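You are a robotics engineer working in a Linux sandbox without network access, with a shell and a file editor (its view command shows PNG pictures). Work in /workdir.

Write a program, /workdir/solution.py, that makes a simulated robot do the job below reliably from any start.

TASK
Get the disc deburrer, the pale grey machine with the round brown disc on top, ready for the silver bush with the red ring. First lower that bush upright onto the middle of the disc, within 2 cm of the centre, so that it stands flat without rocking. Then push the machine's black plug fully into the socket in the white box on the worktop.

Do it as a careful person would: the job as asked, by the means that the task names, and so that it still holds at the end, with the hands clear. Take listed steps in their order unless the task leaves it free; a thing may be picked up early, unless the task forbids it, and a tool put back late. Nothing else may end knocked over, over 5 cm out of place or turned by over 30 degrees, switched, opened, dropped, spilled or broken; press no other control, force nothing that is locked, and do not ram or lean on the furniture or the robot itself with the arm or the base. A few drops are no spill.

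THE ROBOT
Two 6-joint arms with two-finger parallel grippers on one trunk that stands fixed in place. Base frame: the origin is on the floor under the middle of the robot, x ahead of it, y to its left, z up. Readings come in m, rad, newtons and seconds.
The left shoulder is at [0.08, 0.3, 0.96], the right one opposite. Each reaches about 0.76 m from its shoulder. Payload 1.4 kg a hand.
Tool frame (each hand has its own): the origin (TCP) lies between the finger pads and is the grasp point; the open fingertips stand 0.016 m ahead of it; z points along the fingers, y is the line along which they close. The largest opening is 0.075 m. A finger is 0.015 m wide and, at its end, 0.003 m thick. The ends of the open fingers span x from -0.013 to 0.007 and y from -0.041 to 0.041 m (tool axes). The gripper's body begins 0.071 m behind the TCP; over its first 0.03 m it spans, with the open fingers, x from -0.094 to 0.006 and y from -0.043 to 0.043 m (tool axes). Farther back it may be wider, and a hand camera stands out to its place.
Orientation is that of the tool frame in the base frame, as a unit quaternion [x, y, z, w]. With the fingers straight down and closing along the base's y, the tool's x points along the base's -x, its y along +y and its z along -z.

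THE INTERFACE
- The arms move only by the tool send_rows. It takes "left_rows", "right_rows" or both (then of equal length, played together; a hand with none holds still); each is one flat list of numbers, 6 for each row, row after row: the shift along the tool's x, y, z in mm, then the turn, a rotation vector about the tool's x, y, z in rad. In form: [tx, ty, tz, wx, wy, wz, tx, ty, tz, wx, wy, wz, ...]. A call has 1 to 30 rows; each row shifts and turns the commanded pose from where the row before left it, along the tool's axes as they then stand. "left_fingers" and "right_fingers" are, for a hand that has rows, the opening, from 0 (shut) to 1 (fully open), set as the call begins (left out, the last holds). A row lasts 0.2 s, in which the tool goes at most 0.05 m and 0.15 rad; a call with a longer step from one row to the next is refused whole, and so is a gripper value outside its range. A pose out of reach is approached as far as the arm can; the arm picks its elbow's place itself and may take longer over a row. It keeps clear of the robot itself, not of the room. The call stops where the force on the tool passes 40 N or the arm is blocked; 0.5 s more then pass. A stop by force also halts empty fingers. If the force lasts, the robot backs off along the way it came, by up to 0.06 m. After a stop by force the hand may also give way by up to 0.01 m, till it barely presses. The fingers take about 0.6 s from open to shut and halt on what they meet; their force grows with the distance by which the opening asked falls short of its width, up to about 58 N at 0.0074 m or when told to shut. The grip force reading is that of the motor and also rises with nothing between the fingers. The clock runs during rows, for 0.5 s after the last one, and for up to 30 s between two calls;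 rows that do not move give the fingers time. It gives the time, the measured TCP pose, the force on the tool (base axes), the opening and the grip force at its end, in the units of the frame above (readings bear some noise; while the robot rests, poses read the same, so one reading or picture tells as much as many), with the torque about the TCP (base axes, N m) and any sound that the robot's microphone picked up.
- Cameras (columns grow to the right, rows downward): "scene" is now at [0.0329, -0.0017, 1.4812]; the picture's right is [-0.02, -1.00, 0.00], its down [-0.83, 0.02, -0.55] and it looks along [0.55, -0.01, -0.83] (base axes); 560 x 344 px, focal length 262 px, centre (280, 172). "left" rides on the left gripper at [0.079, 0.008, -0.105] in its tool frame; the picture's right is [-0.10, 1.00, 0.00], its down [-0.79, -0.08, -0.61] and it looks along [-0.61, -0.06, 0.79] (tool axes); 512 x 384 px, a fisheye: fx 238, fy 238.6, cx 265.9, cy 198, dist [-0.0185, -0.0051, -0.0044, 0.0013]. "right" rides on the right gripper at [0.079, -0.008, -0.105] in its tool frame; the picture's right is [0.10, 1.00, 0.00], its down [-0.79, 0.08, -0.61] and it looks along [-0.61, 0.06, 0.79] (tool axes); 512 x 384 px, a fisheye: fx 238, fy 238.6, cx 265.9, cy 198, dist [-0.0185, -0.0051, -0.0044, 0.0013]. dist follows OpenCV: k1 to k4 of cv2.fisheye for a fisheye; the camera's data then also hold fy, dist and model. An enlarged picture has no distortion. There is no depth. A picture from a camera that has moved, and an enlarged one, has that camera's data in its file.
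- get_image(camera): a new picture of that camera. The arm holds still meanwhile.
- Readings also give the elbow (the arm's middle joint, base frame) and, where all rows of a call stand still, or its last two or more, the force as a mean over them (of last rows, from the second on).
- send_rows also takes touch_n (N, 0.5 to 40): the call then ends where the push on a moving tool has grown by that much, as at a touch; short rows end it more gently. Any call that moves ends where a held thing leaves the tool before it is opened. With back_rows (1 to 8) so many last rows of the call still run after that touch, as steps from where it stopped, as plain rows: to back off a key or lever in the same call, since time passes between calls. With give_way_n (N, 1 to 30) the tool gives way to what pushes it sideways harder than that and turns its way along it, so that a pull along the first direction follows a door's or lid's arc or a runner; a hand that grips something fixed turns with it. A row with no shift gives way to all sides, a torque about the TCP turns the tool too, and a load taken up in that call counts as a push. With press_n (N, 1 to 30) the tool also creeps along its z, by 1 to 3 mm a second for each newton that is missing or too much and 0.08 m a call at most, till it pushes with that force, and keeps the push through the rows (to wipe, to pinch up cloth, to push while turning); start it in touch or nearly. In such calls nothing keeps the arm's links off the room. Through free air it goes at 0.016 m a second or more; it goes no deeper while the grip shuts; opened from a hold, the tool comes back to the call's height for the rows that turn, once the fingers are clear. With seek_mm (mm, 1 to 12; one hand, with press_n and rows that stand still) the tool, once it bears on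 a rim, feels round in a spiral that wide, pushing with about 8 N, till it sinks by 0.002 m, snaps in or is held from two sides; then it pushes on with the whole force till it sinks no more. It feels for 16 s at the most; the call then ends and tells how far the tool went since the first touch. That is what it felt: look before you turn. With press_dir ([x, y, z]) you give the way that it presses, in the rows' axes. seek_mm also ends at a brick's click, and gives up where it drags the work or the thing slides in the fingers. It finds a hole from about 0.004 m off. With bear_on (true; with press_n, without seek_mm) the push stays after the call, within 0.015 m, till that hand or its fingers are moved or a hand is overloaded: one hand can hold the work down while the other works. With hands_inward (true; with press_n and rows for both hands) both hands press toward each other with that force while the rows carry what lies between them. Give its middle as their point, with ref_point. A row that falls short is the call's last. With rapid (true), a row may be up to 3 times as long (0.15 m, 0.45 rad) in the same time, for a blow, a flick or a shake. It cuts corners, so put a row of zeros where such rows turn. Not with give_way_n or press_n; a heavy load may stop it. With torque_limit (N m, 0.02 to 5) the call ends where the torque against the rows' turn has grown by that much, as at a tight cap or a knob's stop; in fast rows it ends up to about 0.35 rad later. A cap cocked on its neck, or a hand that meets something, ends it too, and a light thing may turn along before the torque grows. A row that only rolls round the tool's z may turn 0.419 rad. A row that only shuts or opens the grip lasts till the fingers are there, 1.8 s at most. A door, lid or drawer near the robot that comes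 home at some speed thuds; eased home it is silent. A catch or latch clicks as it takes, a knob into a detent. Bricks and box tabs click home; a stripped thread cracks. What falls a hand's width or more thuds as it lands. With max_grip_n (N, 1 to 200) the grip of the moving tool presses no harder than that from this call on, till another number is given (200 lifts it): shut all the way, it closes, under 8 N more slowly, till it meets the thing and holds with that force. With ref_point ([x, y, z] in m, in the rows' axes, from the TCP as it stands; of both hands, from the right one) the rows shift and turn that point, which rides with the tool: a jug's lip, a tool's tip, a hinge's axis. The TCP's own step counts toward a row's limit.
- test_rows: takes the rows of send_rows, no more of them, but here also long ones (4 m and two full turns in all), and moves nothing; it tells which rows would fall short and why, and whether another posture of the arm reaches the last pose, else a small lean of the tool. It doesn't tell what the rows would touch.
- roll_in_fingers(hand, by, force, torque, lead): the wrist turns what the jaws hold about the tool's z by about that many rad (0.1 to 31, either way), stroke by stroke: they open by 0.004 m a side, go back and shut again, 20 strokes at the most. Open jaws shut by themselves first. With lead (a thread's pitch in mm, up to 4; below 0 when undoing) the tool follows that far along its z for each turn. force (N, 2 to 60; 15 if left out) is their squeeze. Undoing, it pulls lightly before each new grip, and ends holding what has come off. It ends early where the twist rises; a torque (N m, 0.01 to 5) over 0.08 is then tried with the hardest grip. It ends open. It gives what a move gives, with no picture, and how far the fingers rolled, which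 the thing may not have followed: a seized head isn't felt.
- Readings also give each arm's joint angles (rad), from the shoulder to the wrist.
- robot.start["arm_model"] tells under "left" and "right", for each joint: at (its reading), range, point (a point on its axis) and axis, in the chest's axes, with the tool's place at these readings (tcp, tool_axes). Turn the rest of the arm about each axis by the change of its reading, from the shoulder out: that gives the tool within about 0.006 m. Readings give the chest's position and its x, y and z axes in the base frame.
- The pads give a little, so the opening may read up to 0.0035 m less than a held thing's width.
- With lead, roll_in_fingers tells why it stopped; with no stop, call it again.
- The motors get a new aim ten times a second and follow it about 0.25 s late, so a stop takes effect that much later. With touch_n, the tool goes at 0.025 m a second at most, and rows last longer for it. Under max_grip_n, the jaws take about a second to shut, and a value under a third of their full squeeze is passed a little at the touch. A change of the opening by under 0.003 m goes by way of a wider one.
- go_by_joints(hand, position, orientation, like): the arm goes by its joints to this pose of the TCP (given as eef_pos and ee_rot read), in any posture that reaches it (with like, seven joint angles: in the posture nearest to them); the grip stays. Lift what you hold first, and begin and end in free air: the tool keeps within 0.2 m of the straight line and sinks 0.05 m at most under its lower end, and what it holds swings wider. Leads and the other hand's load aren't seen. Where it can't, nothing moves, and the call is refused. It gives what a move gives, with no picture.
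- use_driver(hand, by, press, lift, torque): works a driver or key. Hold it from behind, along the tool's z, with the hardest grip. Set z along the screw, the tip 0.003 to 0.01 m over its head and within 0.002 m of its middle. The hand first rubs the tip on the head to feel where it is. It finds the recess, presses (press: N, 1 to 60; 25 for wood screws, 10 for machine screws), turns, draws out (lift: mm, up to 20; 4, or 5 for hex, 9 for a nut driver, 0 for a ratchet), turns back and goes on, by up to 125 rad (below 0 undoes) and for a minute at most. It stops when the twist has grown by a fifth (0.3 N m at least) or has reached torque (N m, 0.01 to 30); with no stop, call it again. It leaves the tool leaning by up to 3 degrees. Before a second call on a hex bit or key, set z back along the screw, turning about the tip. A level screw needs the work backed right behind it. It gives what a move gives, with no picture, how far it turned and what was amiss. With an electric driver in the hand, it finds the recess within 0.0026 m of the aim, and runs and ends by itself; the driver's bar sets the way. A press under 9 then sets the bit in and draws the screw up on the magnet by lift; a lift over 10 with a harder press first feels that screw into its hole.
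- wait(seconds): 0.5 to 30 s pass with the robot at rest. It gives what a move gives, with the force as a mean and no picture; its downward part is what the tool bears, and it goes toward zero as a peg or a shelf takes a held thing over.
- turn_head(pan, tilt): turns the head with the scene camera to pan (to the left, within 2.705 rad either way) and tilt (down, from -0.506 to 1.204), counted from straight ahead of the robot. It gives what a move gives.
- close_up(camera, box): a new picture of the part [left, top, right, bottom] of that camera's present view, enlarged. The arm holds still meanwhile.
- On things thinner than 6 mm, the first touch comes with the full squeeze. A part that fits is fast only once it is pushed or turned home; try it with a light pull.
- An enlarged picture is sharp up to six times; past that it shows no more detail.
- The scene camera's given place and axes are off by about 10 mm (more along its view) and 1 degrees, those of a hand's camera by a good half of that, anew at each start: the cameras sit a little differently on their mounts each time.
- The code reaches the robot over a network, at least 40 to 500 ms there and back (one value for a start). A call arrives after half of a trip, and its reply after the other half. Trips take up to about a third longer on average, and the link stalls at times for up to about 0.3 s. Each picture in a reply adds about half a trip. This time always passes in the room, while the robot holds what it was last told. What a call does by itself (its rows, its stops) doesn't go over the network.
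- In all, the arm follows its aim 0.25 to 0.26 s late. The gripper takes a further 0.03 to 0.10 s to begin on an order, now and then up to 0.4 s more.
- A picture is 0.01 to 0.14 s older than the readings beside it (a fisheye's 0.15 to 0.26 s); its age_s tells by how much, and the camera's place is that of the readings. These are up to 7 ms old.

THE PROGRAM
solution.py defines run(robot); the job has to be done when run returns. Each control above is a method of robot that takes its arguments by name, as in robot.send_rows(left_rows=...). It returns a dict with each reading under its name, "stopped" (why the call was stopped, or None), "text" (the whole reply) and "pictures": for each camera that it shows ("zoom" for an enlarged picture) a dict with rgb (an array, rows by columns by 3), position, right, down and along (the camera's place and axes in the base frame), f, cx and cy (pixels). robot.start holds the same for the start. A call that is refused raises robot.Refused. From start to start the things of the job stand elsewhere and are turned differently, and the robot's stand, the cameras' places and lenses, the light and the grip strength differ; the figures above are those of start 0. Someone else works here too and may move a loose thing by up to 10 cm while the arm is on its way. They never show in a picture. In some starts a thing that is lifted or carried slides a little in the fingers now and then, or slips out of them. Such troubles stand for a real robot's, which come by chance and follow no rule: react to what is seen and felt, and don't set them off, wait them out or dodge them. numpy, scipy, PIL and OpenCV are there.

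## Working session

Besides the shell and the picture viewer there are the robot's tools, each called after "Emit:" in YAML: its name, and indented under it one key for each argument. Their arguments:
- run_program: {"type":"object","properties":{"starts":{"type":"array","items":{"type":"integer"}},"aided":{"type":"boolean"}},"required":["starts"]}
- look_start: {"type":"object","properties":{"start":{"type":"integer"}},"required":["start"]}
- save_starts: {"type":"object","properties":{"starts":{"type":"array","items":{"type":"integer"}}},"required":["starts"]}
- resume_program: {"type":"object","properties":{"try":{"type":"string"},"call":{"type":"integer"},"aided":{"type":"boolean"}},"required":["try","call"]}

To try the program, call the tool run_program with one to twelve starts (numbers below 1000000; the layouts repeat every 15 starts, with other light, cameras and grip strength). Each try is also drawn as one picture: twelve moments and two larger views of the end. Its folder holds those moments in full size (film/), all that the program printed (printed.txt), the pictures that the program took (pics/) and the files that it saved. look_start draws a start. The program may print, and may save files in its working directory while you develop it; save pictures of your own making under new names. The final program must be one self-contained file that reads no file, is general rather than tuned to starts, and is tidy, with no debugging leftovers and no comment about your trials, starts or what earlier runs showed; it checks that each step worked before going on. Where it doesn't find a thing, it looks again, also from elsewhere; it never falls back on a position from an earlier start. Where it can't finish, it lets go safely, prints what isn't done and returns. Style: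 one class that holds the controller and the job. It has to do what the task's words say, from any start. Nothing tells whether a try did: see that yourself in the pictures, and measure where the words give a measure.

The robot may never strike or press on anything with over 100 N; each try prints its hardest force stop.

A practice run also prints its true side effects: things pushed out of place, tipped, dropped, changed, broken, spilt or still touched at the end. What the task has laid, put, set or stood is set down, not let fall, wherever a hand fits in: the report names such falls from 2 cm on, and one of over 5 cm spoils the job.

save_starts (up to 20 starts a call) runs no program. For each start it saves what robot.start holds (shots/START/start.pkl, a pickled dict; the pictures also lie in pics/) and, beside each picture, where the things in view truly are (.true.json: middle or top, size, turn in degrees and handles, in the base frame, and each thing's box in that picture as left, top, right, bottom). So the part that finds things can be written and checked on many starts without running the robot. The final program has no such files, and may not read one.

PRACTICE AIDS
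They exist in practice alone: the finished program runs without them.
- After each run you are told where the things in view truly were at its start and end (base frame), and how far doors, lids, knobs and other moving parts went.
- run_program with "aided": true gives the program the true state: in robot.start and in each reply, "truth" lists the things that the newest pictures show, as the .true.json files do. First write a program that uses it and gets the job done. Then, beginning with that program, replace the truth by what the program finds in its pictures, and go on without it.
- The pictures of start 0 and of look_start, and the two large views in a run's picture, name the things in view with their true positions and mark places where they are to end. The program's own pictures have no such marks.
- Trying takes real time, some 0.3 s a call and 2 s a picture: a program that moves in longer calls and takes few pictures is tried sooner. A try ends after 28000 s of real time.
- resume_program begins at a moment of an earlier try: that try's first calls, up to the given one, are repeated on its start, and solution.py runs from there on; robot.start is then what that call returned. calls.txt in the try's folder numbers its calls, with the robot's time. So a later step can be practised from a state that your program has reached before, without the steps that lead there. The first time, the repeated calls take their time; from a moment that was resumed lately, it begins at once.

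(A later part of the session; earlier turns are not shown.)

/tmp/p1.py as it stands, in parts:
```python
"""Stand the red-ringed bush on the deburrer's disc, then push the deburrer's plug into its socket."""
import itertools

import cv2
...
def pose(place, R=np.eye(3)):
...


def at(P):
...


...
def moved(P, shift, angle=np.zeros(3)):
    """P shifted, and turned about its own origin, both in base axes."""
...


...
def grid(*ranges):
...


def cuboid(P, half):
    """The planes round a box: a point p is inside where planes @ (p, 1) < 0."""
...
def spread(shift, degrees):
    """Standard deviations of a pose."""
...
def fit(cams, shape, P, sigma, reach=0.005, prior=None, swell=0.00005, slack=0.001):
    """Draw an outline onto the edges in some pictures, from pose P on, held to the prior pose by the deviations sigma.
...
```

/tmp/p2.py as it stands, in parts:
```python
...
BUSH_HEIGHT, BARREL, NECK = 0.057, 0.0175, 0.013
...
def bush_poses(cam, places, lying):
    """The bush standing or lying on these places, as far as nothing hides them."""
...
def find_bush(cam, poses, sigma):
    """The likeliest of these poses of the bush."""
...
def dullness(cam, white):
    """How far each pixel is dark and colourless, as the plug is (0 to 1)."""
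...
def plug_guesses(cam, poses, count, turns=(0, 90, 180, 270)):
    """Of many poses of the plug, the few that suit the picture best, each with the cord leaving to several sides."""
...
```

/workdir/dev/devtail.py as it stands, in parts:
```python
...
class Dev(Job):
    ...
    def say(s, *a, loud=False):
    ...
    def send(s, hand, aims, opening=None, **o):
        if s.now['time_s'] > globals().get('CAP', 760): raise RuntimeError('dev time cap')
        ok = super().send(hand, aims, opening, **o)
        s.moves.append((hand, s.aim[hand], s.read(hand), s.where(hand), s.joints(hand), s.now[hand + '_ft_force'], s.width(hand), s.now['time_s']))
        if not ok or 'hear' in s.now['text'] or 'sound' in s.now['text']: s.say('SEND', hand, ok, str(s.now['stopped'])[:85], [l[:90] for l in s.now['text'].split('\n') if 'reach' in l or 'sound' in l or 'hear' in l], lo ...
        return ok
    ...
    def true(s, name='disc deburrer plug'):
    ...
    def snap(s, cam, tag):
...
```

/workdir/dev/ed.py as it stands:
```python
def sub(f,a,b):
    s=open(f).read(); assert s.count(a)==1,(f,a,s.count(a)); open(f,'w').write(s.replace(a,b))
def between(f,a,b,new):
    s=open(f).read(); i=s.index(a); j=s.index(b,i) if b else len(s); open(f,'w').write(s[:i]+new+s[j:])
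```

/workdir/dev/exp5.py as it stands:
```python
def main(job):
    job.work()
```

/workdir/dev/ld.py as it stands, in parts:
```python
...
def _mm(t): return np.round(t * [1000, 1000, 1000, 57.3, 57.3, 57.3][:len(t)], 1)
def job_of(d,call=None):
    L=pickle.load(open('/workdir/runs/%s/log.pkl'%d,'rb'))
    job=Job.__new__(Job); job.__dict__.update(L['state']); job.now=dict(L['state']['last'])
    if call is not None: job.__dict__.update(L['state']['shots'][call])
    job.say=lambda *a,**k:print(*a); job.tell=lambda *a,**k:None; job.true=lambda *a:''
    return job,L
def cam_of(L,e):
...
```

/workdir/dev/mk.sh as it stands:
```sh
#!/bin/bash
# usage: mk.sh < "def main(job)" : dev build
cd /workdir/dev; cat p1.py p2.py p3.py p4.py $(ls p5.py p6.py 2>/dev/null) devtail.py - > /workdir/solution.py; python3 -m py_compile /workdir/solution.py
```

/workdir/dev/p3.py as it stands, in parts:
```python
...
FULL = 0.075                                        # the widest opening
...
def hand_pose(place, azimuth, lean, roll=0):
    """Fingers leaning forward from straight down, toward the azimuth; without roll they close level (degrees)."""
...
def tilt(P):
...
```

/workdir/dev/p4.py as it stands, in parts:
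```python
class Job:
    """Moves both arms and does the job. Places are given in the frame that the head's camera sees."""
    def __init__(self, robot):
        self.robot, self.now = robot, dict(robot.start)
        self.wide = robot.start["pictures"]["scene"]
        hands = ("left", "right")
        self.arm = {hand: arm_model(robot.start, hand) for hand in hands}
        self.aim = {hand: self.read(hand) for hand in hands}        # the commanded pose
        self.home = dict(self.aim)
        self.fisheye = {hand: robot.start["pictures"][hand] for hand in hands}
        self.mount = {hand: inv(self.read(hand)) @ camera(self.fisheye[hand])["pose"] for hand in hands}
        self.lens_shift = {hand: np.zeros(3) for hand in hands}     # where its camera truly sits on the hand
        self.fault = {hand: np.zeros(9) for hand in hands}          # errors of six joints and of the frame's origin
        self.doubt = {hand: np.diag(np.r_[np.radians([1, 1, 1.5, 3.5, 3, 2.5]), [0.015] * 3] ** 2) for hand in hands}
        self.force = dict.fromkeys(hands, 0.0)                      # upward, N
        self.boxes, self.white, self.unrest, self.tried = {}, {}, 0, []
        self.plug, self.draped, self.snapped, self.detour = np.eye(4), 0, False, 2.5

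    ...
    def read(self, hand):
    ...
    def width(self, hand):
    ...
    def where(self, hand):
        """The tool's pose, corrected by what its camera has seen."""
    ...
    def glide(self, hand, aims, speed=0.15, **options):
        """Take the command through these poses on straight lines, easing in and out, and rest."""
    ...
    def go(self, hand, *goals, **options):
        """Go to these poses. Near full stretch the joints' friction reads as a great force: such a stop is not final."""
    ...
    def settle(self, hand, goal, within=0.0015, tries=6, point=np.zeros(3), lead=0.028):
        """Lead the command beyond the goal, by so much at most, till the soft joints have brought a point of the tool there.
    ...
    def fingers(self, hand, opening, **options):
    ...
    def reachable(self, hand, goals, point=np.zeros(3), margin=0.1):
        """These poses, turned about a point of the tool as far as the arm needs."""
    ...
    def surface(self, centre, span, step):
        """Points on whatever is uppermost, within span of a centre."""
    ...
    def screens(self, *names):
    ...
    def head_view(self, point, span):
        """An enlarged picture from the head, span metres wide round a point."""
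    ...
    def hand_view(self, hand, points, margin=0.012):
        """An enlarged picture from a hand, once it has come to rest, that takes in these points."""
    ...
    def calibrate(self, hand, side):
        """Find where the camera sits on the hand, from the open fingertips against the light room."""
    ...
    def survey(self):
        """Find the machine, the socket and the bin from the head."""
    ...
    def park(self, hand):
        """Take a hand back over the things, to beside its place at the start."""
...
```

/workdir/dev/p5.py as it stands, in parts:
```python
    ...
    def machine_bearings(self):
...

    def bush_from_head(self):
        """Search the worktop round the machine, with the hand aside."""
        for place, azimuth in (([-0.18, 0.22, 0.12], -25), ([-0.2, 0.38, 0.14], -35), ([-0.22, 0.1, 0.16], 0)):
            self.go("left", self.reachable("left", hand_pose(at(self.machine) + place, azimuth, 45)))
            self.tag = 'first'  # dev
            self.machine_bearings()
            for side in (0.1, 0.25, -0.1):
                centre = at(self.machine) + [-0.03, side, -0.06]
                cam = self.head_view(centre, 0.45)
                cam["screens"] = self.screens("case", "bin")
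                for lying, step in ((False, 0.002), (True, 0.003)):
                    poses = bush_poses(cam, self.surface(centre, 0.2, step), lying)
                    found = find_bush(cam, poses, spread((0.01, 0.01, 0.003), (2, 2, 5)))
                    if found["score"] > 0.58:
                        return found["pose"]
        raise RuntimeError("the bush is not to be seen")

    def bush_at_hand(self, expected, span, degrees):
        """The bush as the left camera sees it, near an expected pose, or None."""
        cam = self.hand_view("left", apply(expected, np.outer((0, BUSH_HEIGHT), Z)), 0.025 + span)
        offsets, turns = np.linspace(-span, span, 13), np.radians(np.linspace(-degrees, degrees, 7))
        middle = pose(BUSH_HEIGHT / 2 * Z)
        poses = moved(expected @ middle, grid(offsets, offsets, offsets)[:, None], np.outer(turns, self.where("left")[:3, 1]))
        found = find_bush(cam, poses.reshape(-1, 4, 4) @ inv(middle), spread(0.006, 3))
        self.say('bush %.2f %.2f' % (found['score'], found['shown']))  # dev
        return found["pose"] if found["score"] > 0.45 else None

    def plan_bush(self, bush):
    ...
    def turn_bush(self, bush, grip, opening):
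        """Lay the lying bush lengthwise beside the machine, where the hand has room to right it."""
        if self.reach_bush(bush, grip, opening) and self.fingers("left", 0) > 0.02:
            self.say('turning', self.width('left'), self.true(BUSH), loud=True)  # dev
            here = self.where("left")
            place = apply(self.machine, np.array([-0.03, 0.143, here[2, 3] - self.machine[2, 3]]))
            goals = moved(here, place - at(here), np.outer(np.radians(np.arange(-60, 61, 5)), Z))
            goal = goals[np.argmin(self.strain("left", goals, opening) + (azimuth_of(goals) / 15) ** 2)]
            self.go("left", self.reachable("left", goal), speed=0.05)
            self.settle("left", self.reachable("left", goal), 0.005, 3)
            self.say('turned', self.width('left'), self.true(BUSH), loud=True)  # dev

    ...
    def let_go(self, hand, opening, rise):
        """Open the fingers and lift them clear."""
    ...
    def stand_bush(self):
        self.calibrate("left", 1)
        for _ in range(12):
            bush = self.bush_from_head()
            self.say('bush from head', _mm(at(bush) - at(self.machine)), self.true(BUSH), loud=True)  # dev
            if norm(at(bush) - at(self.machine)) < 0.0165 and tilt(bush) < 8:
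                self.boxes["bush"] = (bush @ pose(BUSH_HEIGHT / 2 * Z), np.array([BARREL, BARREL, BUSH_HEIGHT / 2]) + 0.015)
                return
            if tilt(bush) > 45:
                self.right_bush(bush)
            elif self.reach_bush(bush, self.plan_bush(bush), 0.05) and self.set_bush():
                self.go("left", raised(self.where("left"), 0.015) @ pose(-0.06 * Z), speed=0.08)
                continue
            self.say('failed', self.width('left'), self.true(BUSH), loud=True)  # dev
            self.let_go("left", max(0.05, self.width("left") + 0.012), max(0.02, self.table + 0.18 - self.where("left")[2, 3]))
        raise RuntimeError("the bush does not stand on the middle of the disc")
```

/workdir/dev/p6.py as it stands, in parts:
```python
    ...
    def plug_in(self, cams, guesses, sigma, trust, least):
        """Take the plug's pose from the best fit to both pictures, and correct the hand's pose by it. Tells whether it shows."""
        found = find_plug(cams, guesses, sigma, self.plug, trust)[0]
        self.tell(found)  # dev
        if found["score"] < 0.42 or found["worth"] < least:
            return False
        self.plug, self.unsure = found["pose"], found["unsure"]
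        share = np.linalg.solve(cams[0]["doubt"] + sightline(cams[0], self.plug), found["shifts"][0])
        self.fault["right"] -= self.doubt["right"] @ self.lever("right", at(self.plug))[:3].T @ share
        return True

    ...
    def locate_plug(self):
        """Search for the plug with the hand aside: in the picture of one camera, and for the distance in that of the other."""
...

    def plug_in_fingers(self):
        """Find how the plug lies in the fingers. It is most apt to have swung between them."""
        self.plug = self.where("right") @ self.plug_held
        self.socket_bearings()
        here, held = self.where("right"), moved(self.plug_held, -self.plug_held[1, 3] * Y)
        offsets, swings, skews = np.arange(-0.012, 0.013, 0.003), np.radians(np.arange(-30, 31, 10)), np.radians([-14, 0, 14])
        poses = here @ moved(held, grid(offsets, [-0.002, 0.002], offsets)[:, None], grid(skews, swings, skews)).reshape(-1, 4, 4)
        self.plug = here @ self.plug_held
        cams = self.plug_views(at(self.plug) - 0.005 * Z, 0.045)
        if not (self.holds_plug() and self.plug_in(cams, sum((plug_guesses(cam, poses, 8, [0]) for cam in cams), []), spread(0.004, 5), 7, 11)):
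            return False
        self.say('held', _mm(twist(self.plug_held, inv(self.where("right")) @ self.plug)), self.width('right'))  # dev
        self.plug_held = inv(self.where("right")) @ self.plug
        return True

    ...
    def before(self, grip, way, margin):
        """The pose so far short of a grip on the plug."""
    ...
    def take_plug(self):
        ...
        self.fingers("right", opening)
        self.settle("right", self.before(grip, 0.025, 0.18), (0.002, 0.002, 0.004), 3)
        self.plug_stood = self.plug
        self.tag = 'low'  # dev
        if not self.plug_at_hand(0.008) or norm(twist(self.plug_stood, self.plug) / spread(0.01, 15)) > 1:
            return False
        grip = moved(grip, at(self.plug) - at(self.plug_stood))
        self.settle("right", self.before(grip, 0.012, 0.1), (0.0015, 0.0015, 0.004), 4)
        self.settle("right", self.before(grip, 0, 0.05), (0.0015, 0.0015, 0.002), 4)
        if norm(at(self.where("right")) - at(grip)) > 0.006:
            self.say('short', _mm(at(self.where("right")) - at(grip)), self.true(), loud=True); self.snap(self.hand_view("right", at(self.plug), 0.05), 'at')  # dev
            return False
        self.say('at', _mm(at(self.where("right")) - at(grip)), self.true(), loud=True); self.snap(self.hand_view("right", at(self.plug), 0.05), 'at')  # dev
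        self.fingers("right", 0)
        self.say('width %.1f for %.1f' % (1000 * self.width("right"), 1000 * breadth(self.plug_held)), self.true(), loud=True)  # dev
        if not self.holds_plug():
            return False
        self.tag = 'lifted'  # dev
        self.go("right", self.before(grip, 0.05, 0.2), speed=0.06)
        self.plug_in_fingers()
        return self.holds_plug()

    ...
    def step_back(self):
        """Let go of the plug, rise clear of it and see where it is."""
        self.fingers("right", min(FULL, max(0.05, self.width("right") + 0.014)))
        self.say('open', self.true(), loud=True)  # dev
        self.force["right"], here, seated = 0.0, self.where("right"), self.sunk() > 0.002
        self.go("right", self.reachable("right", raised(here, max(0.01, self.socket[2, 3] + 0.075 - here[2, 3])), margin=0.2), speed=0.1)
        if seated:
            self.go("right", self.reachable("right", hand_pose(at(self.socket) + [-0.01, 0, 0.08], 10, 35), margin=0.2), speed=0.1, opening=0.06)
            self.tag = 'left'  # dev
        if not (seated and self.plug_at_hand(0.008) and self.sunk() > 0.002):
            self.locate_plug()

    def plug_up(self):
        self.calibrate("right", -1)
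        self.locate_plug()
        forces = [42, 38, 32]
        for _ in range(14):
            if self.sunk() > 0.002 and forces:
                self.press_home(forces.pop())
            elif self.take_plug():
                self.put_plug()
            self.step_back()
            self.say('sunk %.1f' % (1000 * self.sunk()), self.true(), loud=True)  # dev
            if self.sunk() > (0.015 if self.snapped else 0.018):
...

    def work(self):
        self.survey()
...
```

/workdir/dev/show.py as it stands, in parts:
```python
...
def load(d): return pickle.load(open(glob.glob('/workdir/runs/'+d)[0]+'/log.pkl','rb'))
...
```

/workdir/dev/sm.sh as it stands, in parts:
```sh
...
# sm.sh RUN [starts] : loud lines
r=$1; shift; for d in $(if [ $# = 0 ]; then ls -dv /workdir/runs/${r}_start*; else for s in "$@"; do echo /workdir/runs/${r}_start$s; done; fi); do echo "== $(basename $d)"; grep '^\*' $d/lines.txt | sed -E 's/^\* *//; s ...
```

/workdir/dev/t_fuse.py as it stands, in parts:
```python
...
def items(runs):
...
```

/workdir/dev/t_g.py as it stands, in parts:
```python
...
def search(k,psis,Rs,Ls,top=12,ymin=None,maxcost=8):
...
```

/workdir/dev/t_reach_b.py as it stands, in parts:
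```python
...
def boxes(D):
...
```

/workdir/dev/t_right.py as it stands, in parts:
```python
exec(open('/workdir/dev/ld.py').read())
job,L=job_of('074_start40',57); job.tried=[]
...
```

View /workdir/dev/t.png

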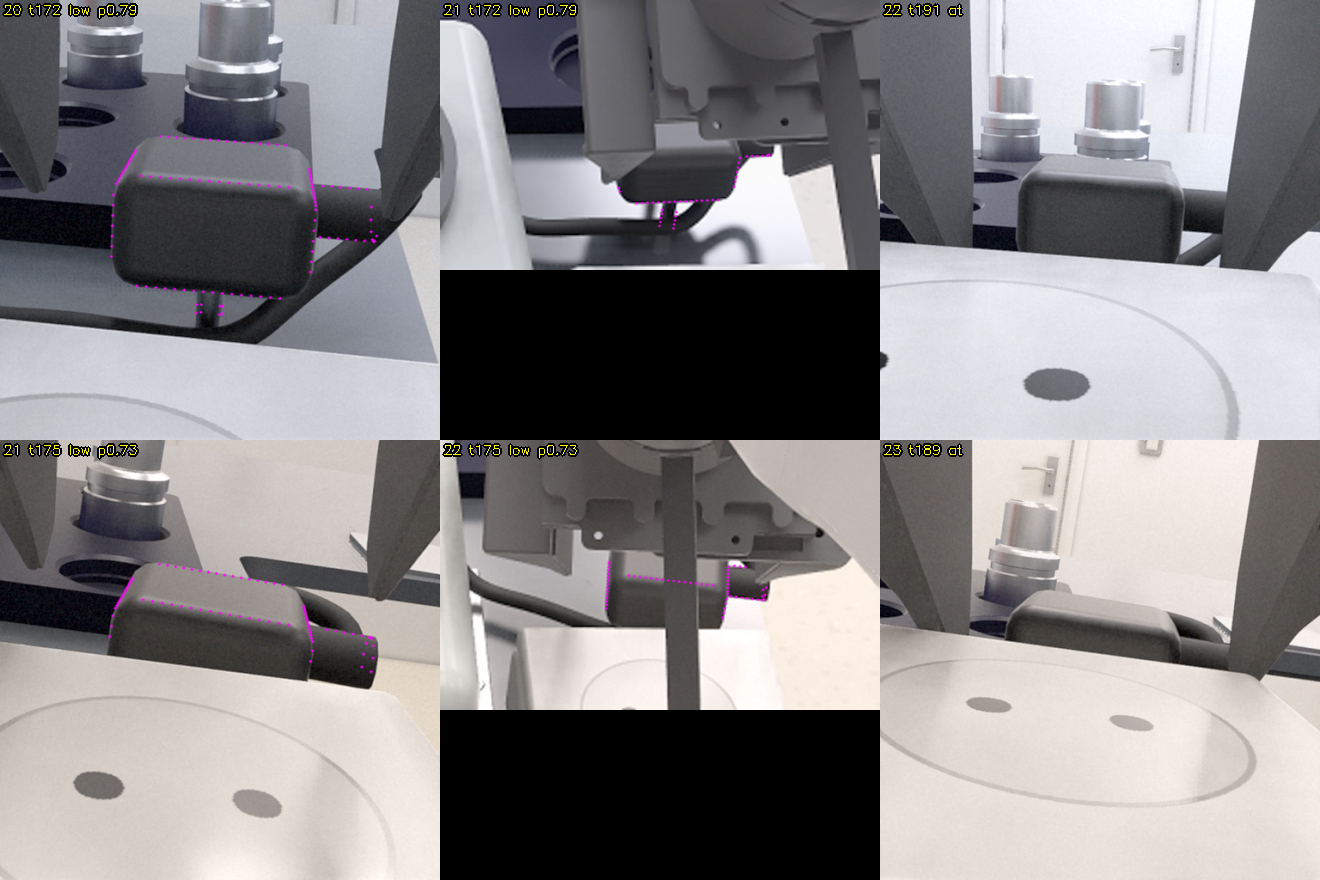

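```bash
cd /workdir/dev; cat > t_at.py <<'E'
exec(open('/workdir/dev/ld.py').read())
import glob,re
def one(d):
    try: L=pickle.load(open(d+'/log.pkl','rb'))
    except Exception: return
    lines=open(d+'/lines.txt').read().split('\n'); last=None; out=[]
    for e in L['log']:
        if e['fn']=='find_plug' and e['tag']=='low' and e['view']==0: last=e
        if e['fn']=='snap' and e['tag']=='at' and last is not None:
            k=[i for i,l in enumerate(lines) if ' at [' in l and abs(float(l[5:11])-e['t'])<2.5]
            if not k: continue
            plan=[l for l in lines[:k[0]] if ' plan e' in l][-1]; w=[l for l in lines[k[0]:] if ' width ' in l][0]
            cam=cam_of(L,dict(e,white=last['white'])); cam['screens']=list(cam['screens'])+[cuboid(*L['state']['boxes']['socket'])]
            P=last['out']['joint']; off=np.arange(-0.009,0.0091,0.0015)
            g=plug_guesses(cam,moved(P,grid(off,off,off)),4,[0])
            f=max((fit([cam],plug_outline,G,spread(0.006,2),0.003,P,0.0003) for G in g+[P]),key=merit)
            if f['pose'] is None: continue
            out.append('%s %s err %s sc %.2f sh %.2f %s %s'%(d[14:],re.search(r'kind \(.*?\) lean \S+',plan).group(0),_mm(at(f['pose'])+f['shifts'][0]-at(P)),f['score'],f['shown'],re.search(r'at \[.*?\]',lines[k[0]]).group(0),re.search(r'width \S+ for \S+',w).group(0)))
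    return out
from multiprocessing import Pool
with Pool(2) as p:
    for o in p.map(one,sorted(glob.glob('/workdir/runs/07[67]_start*')),1):
        for l in o or []: print(re.sub(' +',' ',l))
E
OMP_NUM_THREADS=1 python3 t_at.py
```

```text
076_start23 kind (-53, 0) lean 50 err [ 3. -2.7 0.6] sc 0.83 sh 1.00 at [-0.3 -0.8 -3.2] width 53.1 for 52.8
076_start29 kind (180, 0) lean 20 err [-1.8 -0.5 -0.1] sc 0.73 sh 0.84 at [1. 0.2 2.9] width 35.4 for 35.4
076_start29 kind (0, 0) lean 5 err [-0.7 -1.9 0.4] sc 0.80 sh 1.00 at [ 0.7 -0.4 0.3] width 36.5 for 35.4
076_start45 kind (90, 0) lean 30 err [-1. 0.8 -0.7] sc 0.90 sh 0.48 at [ 2.3 -2.1 1.5] width 39.4 for 39.4
076_start46 kind (90, 0) lean 45 err [ 0.7 -0.9 -1.4] sc 0.74 sh 0.27 at [0.3 0.8 1.4] width 39.4 for 39.4
076_start50 kind (221, 0) lean 45 err [-1.5 0.9 0.6] sc 0.64 sh 0.38 at [-0.1 0.3 -1.9] width 52.4 for 52.6
076_start50 kind (0, -32) lean 35 err [-0.4 -1.8 0.8] sc 0.76 sh 1.00 at [ 0.5 -0.1 -1. ] width 52.2 for 42.7
076_start50 kind (0, -32) lean 35 err [-0.5 -0.4 -0.1] sc 0.73 sh 1.00 at [-0.9 0. 1.2] width 41.2 for 42.7
076_start50 kind (0, -32) lean 30 err [-1. 1. -0.7] sc 0.70 sh 1.00 at [ 0.7 0.6 -1.2] width 41.4 for 42.7
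076_start50 kind (0, -32) lean 35 err [-0.6 0. -0.2] sc 0.80 sh 1.00 at [ 0.2 1.4 -0.4] width 43.0 for 42.7
076_start50 kind (0, -32) lean 35 err [-0.2 -1.2 0.5] sc 0.80 sh 1.00 at [-0. 0.6 -0.2] width 43.0 for 42.7
076_start50 kind (0, 0) lean 20 err [-0.7 -0.3 -0.5] sc 0.80 sh 1.00 at [1.5 0.9 1.4] width 37.3 for 35.4
076_start53 kind (-53, 0) lean 45 err [ 4.6 -2.2 2.1] sc 0.77 sh 1.00 at [ 3.5 0.8 -0.2] width 53.1 for 52.8
076_start54 kind (90, 0) lean 30 err [-1.1 1.2 -0.2] sc 0.80 sh 1.00 at [-0.7 -0.1 2.9] width 39.2 for 39.4
076_start55 kind (0, 0) lean 35 err [-0.4 -1.1 -0.3] sc 0.78 sh 1.00 at [ 0.8 -0. 1.3] width 35.2 for 35.4
076_start56 kind (0, -32) lean 25 err [-0.2 0.6 0.5] sc 0.25 sh 0.97 at [2.8 0.6 3.6] width 0.0 for 42.7
076_start56 kind (270, 0) lean 40 err [-2.8 0.6 -6.9] sc 0.16 sh 0.91 at [ 1.2 -0.1 5.1] width 3.6 for 39.4
076_start58 kind (90, 0) lean 45 err [-0.4 -0.9 -1.2] sc 0.85 sh 0.32 at [-1.5 -1.8 -3. ] width 39.1 for 39.4
076_start58 kind (0, 0) lean 30 err [-3.5 2.7 2.3] sc 0.86 sh 1.00 at [-0.5 -0.1 -0. ] width 35.5 for 35.4
076_start59 kind (180, 0) lean 20 err [-0.7 0.2 -1.8] sc 0.76 sh 0.85 at [0.6 0.4 3.3] width 35.5 for 35.4
076_start59 kind (0, 0) lean 15 err [ 0.1 -0.6 0.2] sc 0.72 sh 1.00 at [-0.9 -0.8 0.8] width 35.8 for 35.4
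077_start101 kind (-53, 0) lean 55 err [-0. -1.6 -0.4] sc 0.85 sh 1.00 at [-0.4 0.2 2.2] width 53.0 for 52.8
077_start35 kind (221, 0) lean 50 err [ 0.9 -1.2 -0.9] sc 0.68 sh 0.28 at [0.4 0.3 5.1] width 51.8 for 52.6
077_start35 kind (-48, 0) lean 35 err [ 1. 1.9 -0.8] sc 0.78 sh 1.00 at [-0.5 -0.2 -0.8] width 54.4 for 53.0
077_start35 kind (0, 0) lean 35 err [ 0. -0.6 0.6] sc 0.77 sh 0.95 at [0.1 0.2 0.6] width 35.2 for 35.4
077_start60 kind (90, 0) lean 30 err [-1.1 0.1 0.3] sc 0.88 sh 0.39 at [ 2.1 -1.1 1.5] width 39.3 for 39.4
077_start60 kind (90, 0) lean 30 err [-0.8 -0.3 -0.7] sc 0.89 sh 0.40 at [ 3.6 -1.5 4.3] width 39.3 for 39.4
077_start61 kind (90, 0) lean 45 err [-0.5 0.9 -0.2] sc 0.84 sh 0.31 at [-0.5 -0.1 2.2] width 39.7 for 39.4
077_start65 kind (228, 0) lean 50 err [-0.5 -1.5 0. ] sc 0.60 sh 0.44 at [0.4 0.1 1.8] width 52.5 for 53.0
077_start65 kind (221, 0) lean 50 err [-1.3 -1.8 1.2] sc 0.63 sh 0.37 at [0. 0. 1.1] width 52.3 for 52.6
077_start65 kind (-48, 0) lean 40 err [-0.2 1. 0. ] sc 0.77 sh 1.00 at [ 1.4 -1.8 -2.6] width 54.2 for 53.0
077_start65 kind (0, 0) lean 35 err [-0.3 -1.6 1.5] sc 0.83 sh 0.96 at [-0.8 1.1 0.4] width 35.3 for 35.4
077_start71 kind (-53, 0) lean 55 err [0.3 1. 0.5] sc 0.82 sh 1.00 at [-1.3 0.2 -2.3] width 52.5 for 52.8
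077_start71 kind (48, 0) lean 100 err [ 0.1 -1. -2.4] sc 0.60 sh 1.00 at [-0. -1.1 1.3] width 39.7 for 53.0
077_start73 kind (90, 0) lean 40 err [ 6.5 -0.8 0.8] sc 0.86 sh 0.47 at [-0.7 -0.6 -1.2] width 0.0 for 39.4
077_start73 kind (90, 0) lean 40 err [-0.3 3.5 0.4] sc 0.85 sh 0.47 at [-1.7 0.4 -4.6] width 40.0 for 39.4
077_start73 kind (0, 0) lean 30 err [0. 0.3 0.7] sc 0.84 sh 1.00 at [ 1.4 -0.5 -2.8] width 35.3 for 35.4
077_start74 kind (180, 0) lean 20 err [-1.5 -1.4 -0.6] sc 0.69 sh 0.82 at [-1.7 -0.1 -5.3] width 35.1 for 35.4
077_start74 kind (0, 0) lean 15 err [-1.4 1.6 -0.4] sc 0.72 sh 1.00 at [-1.1 0.3 1.4] width 35.4 for 35.4
077_start80 kind (221, 0) lean 50 err [ 0.3 -0.2 0.6] sc 0.71 sh 0.29 at [-0.4 -0.2 0.5] width 52.3 for 52.6
077_start80 kind (-41, 0) lean 35 err [-0.1 0.3 -0.5] sc 0.80 sh 1.00 at [-1.3 0.6 -0. ] width 37.8 for 52.6
077_start80 kind (-41, 0) lean 45 err [ 1.5 -0.3 -0. ] sc 0.75 sh 1.00 at [0.2 0.2 1.5] width 52.3 for 52.6
077_start86 kind (-53, 0) lean 55 err [ 0.2 -1.1 0.8] sc 0.85 sh 1.00 at [ 1.1 -0.4 1.4] width 53.0 for 52.8
077_start95 kind (221, 0) lean 50 err [-0. -0. -0.4] sc 0.40 sh 0.24 at [-0.5 -0.4 0.4] width 52.4 for 52.6
077_start95 kind (-48, 0) lean 40 err [ 0.4 1.8 -0.4] sc 0.80 sh 1.00 at [ 1.3 -1.8 -2.2] width 53.9 for 53.0
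```

```bash
cd /workdir/dev; python3 - <<'E'
from ed import *
# drag round the bin's corner
sub('p5.py',"""            self.go("left", self.reachable("left", goal), speed=0.05)
            self.settle("left", self.reachable("left", goal), 0.005, 3)""","""            corner, goal = self.reachable("left", np.array([moved(here, (place - at(here)) * Y), goal]))
            self.go("left", corner, goal, speed=0.05)
            self.settle("left", goal, 0.005, 3)""")
# head view of the bush, used for the last check too
between('p5.py',"    def bush_from_head(self):","    def bush_at_hand",'''    def bush_from_head(self):
        """The bush as the head sees it, on or round the machine, or None."""
        for side in (0.1, 0.25, -0.1):
            centre = at(self.machine) + [-0.03, side, -0.06]
            cam = self.head_view(centre, 0.45)
            cam["screens"] = self.screens("case", "bin")
            for lying, step in ((False, 0.002), (True, 0.003)):
                poses = bush_poses(cam, self.surface(centre, 0.2, step), lying)
                found = find_bush(cam, poses, spread((0.01, 0.01, 0.003), (2, 2, 5)))
                if found["score"] > 0.58:
                    return found["pose"]

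    def locate_bush(self):
        """Search for the bush with the hand aside, where it takes its bearings from the machine."""
        for place, azimuth in (([-0.18, 0.22, 0.12], -25), ([-0.2, 0.38, 0.14], -35), ([-0.22, 0.1, 0.16], 0)):
            self.go("left", self.reachable("left", hand_pose(at(self.machine) + place, azimuth, 45)))
            self.tag = 'first'  # dev
            self.machine_bearings()
            bush = self.bush_from_head()
            if bush is not None:
                return bush
        raise RuntimeError("the bush is not to be seen")

    def centred(self, bush):
        return bush is not None and norm(at(bush) - at(self.machine)) < 0.0165 and tilt(bush) < 8

''')
sub('p5.py',"""        self.calibrate("left", 1)
        for _ in range(12):
            bush = self.bush_from_head()
""","""        self.boxes.pop("bush", None)
        for _ in range(14):
            bush = self.locate_bush()
""")
sub('p5.py',"if norm(at(bush) - at(self.machine)) < 0.0165 and tilt(bush) < 8:\n                self.boxes","if self.centred(bush):\n                self.boxes")
# last look
sub('p6.py',"""    def plug_in_fingers(self):""",'''    def plug_shift(self):
        """How far the plug between the open fingers is from where it should be, if one picture shows that clearly."""
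        cam, offsets = self.hand_view("right", at(self.plug), 0.05), np.arange(-0.009, 0.01, 0.0015)
        cam.update(dull=dullness(cam, self.white["right"]), screens=cam["screens"] + self.screens("socket", "case"))
        self.snap(cam, 'at')  # dev
        guesses = plug_guesses(cam, moved(self.plug, grid(offsets, offsets, offsets)), 4, [0]) + [self.plug]
        found = max((fit([cam], plug_outline, P, spread(0.006, 2), 0.003, self.plug, 0.0003) for P in guesses), key=merit)
        return at(found["pose"]) + found["shifts"][0] - at(self.plug) if found["score"] > 0.6 else np.zeros(3)

    def plug_in_fingers(self):''')
between('p6.py',"""        self.settle("right", self.before(grip, 0, 0.05), (0.0015, 0.0015, 0.002), 4)""","""        self.fingers("right", 0)""",'''        for look in (True, False):
            self.settle("right", self.before(grip, 0, 0.05), (0.0015, 0.0015, 0.002), 6)
            self.say('at', _mm(at(self.where("right")) - at(grip)), self.true(), loud=True)  # dev
            if norm(at(self.where("right")) - at(grip)) > 0.006:
                return False
            shift = self.plug_shift() if look else np.zeros(3)
            if not 0.0025 < norm(shift) < 0.012:
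                break
            self.say('shift', _mm(shift), loud=True)  # dev
            grip = moved(grip, shift)
''')
sub('p6.py',"""        self.calibrate("right", -1)
        self.locate_plug()""","""        self.locate_plug()""")
between('p6.py',"    def work(self):",None,'''    # ------------------------------------------------------------ the job

    def work(self):
        self.survey()
        self.calibrate("left", 1)
        self.stand_bush()
        self.done.add("bush")
        self.park("left")
        self.calibrate("right", -1)
        self.plug_up()
        self.done.add("plug")
        self.park("right")
        if not self.centred(self.bush_from_head()):
            self.say('bush again', loud=True)  # dev
            self.done.remove("bush")
            self.stand_bush()
            self.done.add("bush")
            self.park("left")

    def withdraw(self):
        """Set down what a hand still holds, and take the hands clear."""
        for hand in self.arm:
            self.aim[hand], self.force[hand] = self.read(hand), 0.0
            if self.now[hand + "_gripper_force"] > 10 and self.width(hand) > 0.015:
                self.glide(hand, [moved(self.aim[hand], (self.table - self.where(hand)[2, 3]) * Z)], 0.025, touch_n=6)
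                self.let_go(hand, FULL, 0.05)
            if self.boxes:
                self.park(hand)

    def run(self):
        try:
            self.work()
            print("The bush stands on the middle of the disc, and the plug is in its socket.")
        except (RuntimeError, ValueError, self.robot.Refused) as trouble:
            steps = dict(bush="standing the bush on the disc", plug="pushing the plug into its socket")
            print(f"Stopped: {trouble}. Not done:", "; ".join(text for step, text in steps.items() if step not in self.done) or "the last check")
            with contextlib.suppress(self.robot.Refused):
                self.withdraw()


def run(robot):
    Job(robot).run()
''')
sub('p1.py',"import itertools\n","import contextlib\nimport itertools\n")
sub('p4.py',"self.boxes, self.white, self.unrest, self.tried = {}, {}, 0, []","self.boxes, self.white, self.unrest, self.tried, self.done = {}, {}, 0, [], set()")
sub('devtail.py',"globals().get('CAP', 760)","globals().get('CAP', 1400)")
E
cat > final.sh <<'E'
#!/bin/bash
# final build: parts without dev lines
cd /workdir/dev; cat p1.py p2.py p3.py p4.py p5.py p6.py | grep -v '# dev$' > ${1:-/workdir/solution.py}; python3 -m py_compile ${1:-/workdir/solution.py}
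E
cat > exp_p.py <<'E'
def main(job):
    job.survey()
    job.boxes["bush"] = (job.machine @ pose(BUSH_HEIGHT / 2 * Z), np.array([BARREL, BARREL, BUSH_HEIGHT / 2]) + 0.015)
    job.calibrate("right", -1)
    job.plug_up()
E
bash final.sh /tmp/f.py; wc /tmp/f.py; python3 -m pyflakes /tmp/f.py 2>&1 | head; awk 'length>135' /tmp/f.py | wc -l; grep -n "self.say\|self.tag\|self.tell\|self.snap\b" /tmp/f.py; sed -n '/def take_plug/,/def holds_plug/p' /tmp/f.py
```

```text
 1589 11021 88569 /tmp/f.py
python3.13: No module named pyflakes
12
    def take_plug(self):
        """Grip and lift the plug. Tells whether the fingers hold it."""
        grip, opening = self.plan_plug()
        for _ in range(3):
            here, planned, hover = self.where("right"), grip, self.before(grip, 0.05, 0.25)
            above = moved(here, max(0, hover[2, 3] - here[2, 3]) * Z)
            self.go("right", self.reachable("right", above, margin=0.25), hover, opening=opening)
            self.settle("right", hover, (0.003, 0.003, 0.006), 2)
            if not self.plug_at_hand(0.024):
                return False
            grip, opening = self.plan_plug()
            if norm(twist(planned, grip) / spread(0.02, 20)) < 1:
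                break
        self.tried.append(grip)
        self.fingers("right", opening)
        self.settle("right", self.before(grip, 0.025, 0.18), (0.002, 0.002, 0.004), 3)
        self.plug_stood = self.plug
        if not self.plug_at_hand(0.008) or norm(twist(self.plug_stood, self.plug) / spread(0.01, 15)) > 1:
            return False
        grip = moved(grip, at(self.plug) - at(self.plug_stood))
        self.settle("right", self.before(grip, 0.012, 0.1), (0.0015, 0.0015, 0.004), 4)
        for look in (True, False):
            self.settle("right", self.before(grip, 0, 0.05), (0.0015, 0.0015, 0.002), 6)
            if norm(at(self.where("right")) - at(grip)) > 0.006:
                return False
            shift = self.plug_shift() if look else np.zeros(3)
            if not 0.0025 < norm(shift) < 0.012:
                break
            grip = moved(grip, shift)
        self.fingers("right", 0)
        if not self.holds_plug():
            return False
        self.go("right", self.before(grip, 0.05, 0.2), speed=0.06)
        self.plug_in_fingers()
        return self.holds_plug()

    def holds_plug(self):
```

```bash
cd /workdir/dev; python3 - <<'E'
from ed import *
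sub('p6.py',"except (RuntimeError, ValueError, self.robot.Refused) as trouble:","except Exception as trouble:")
E
mkdir -p old/v79; cp p?.py old/v79/; bash mk.sh < exp5.py
```

```text
(no output)
```

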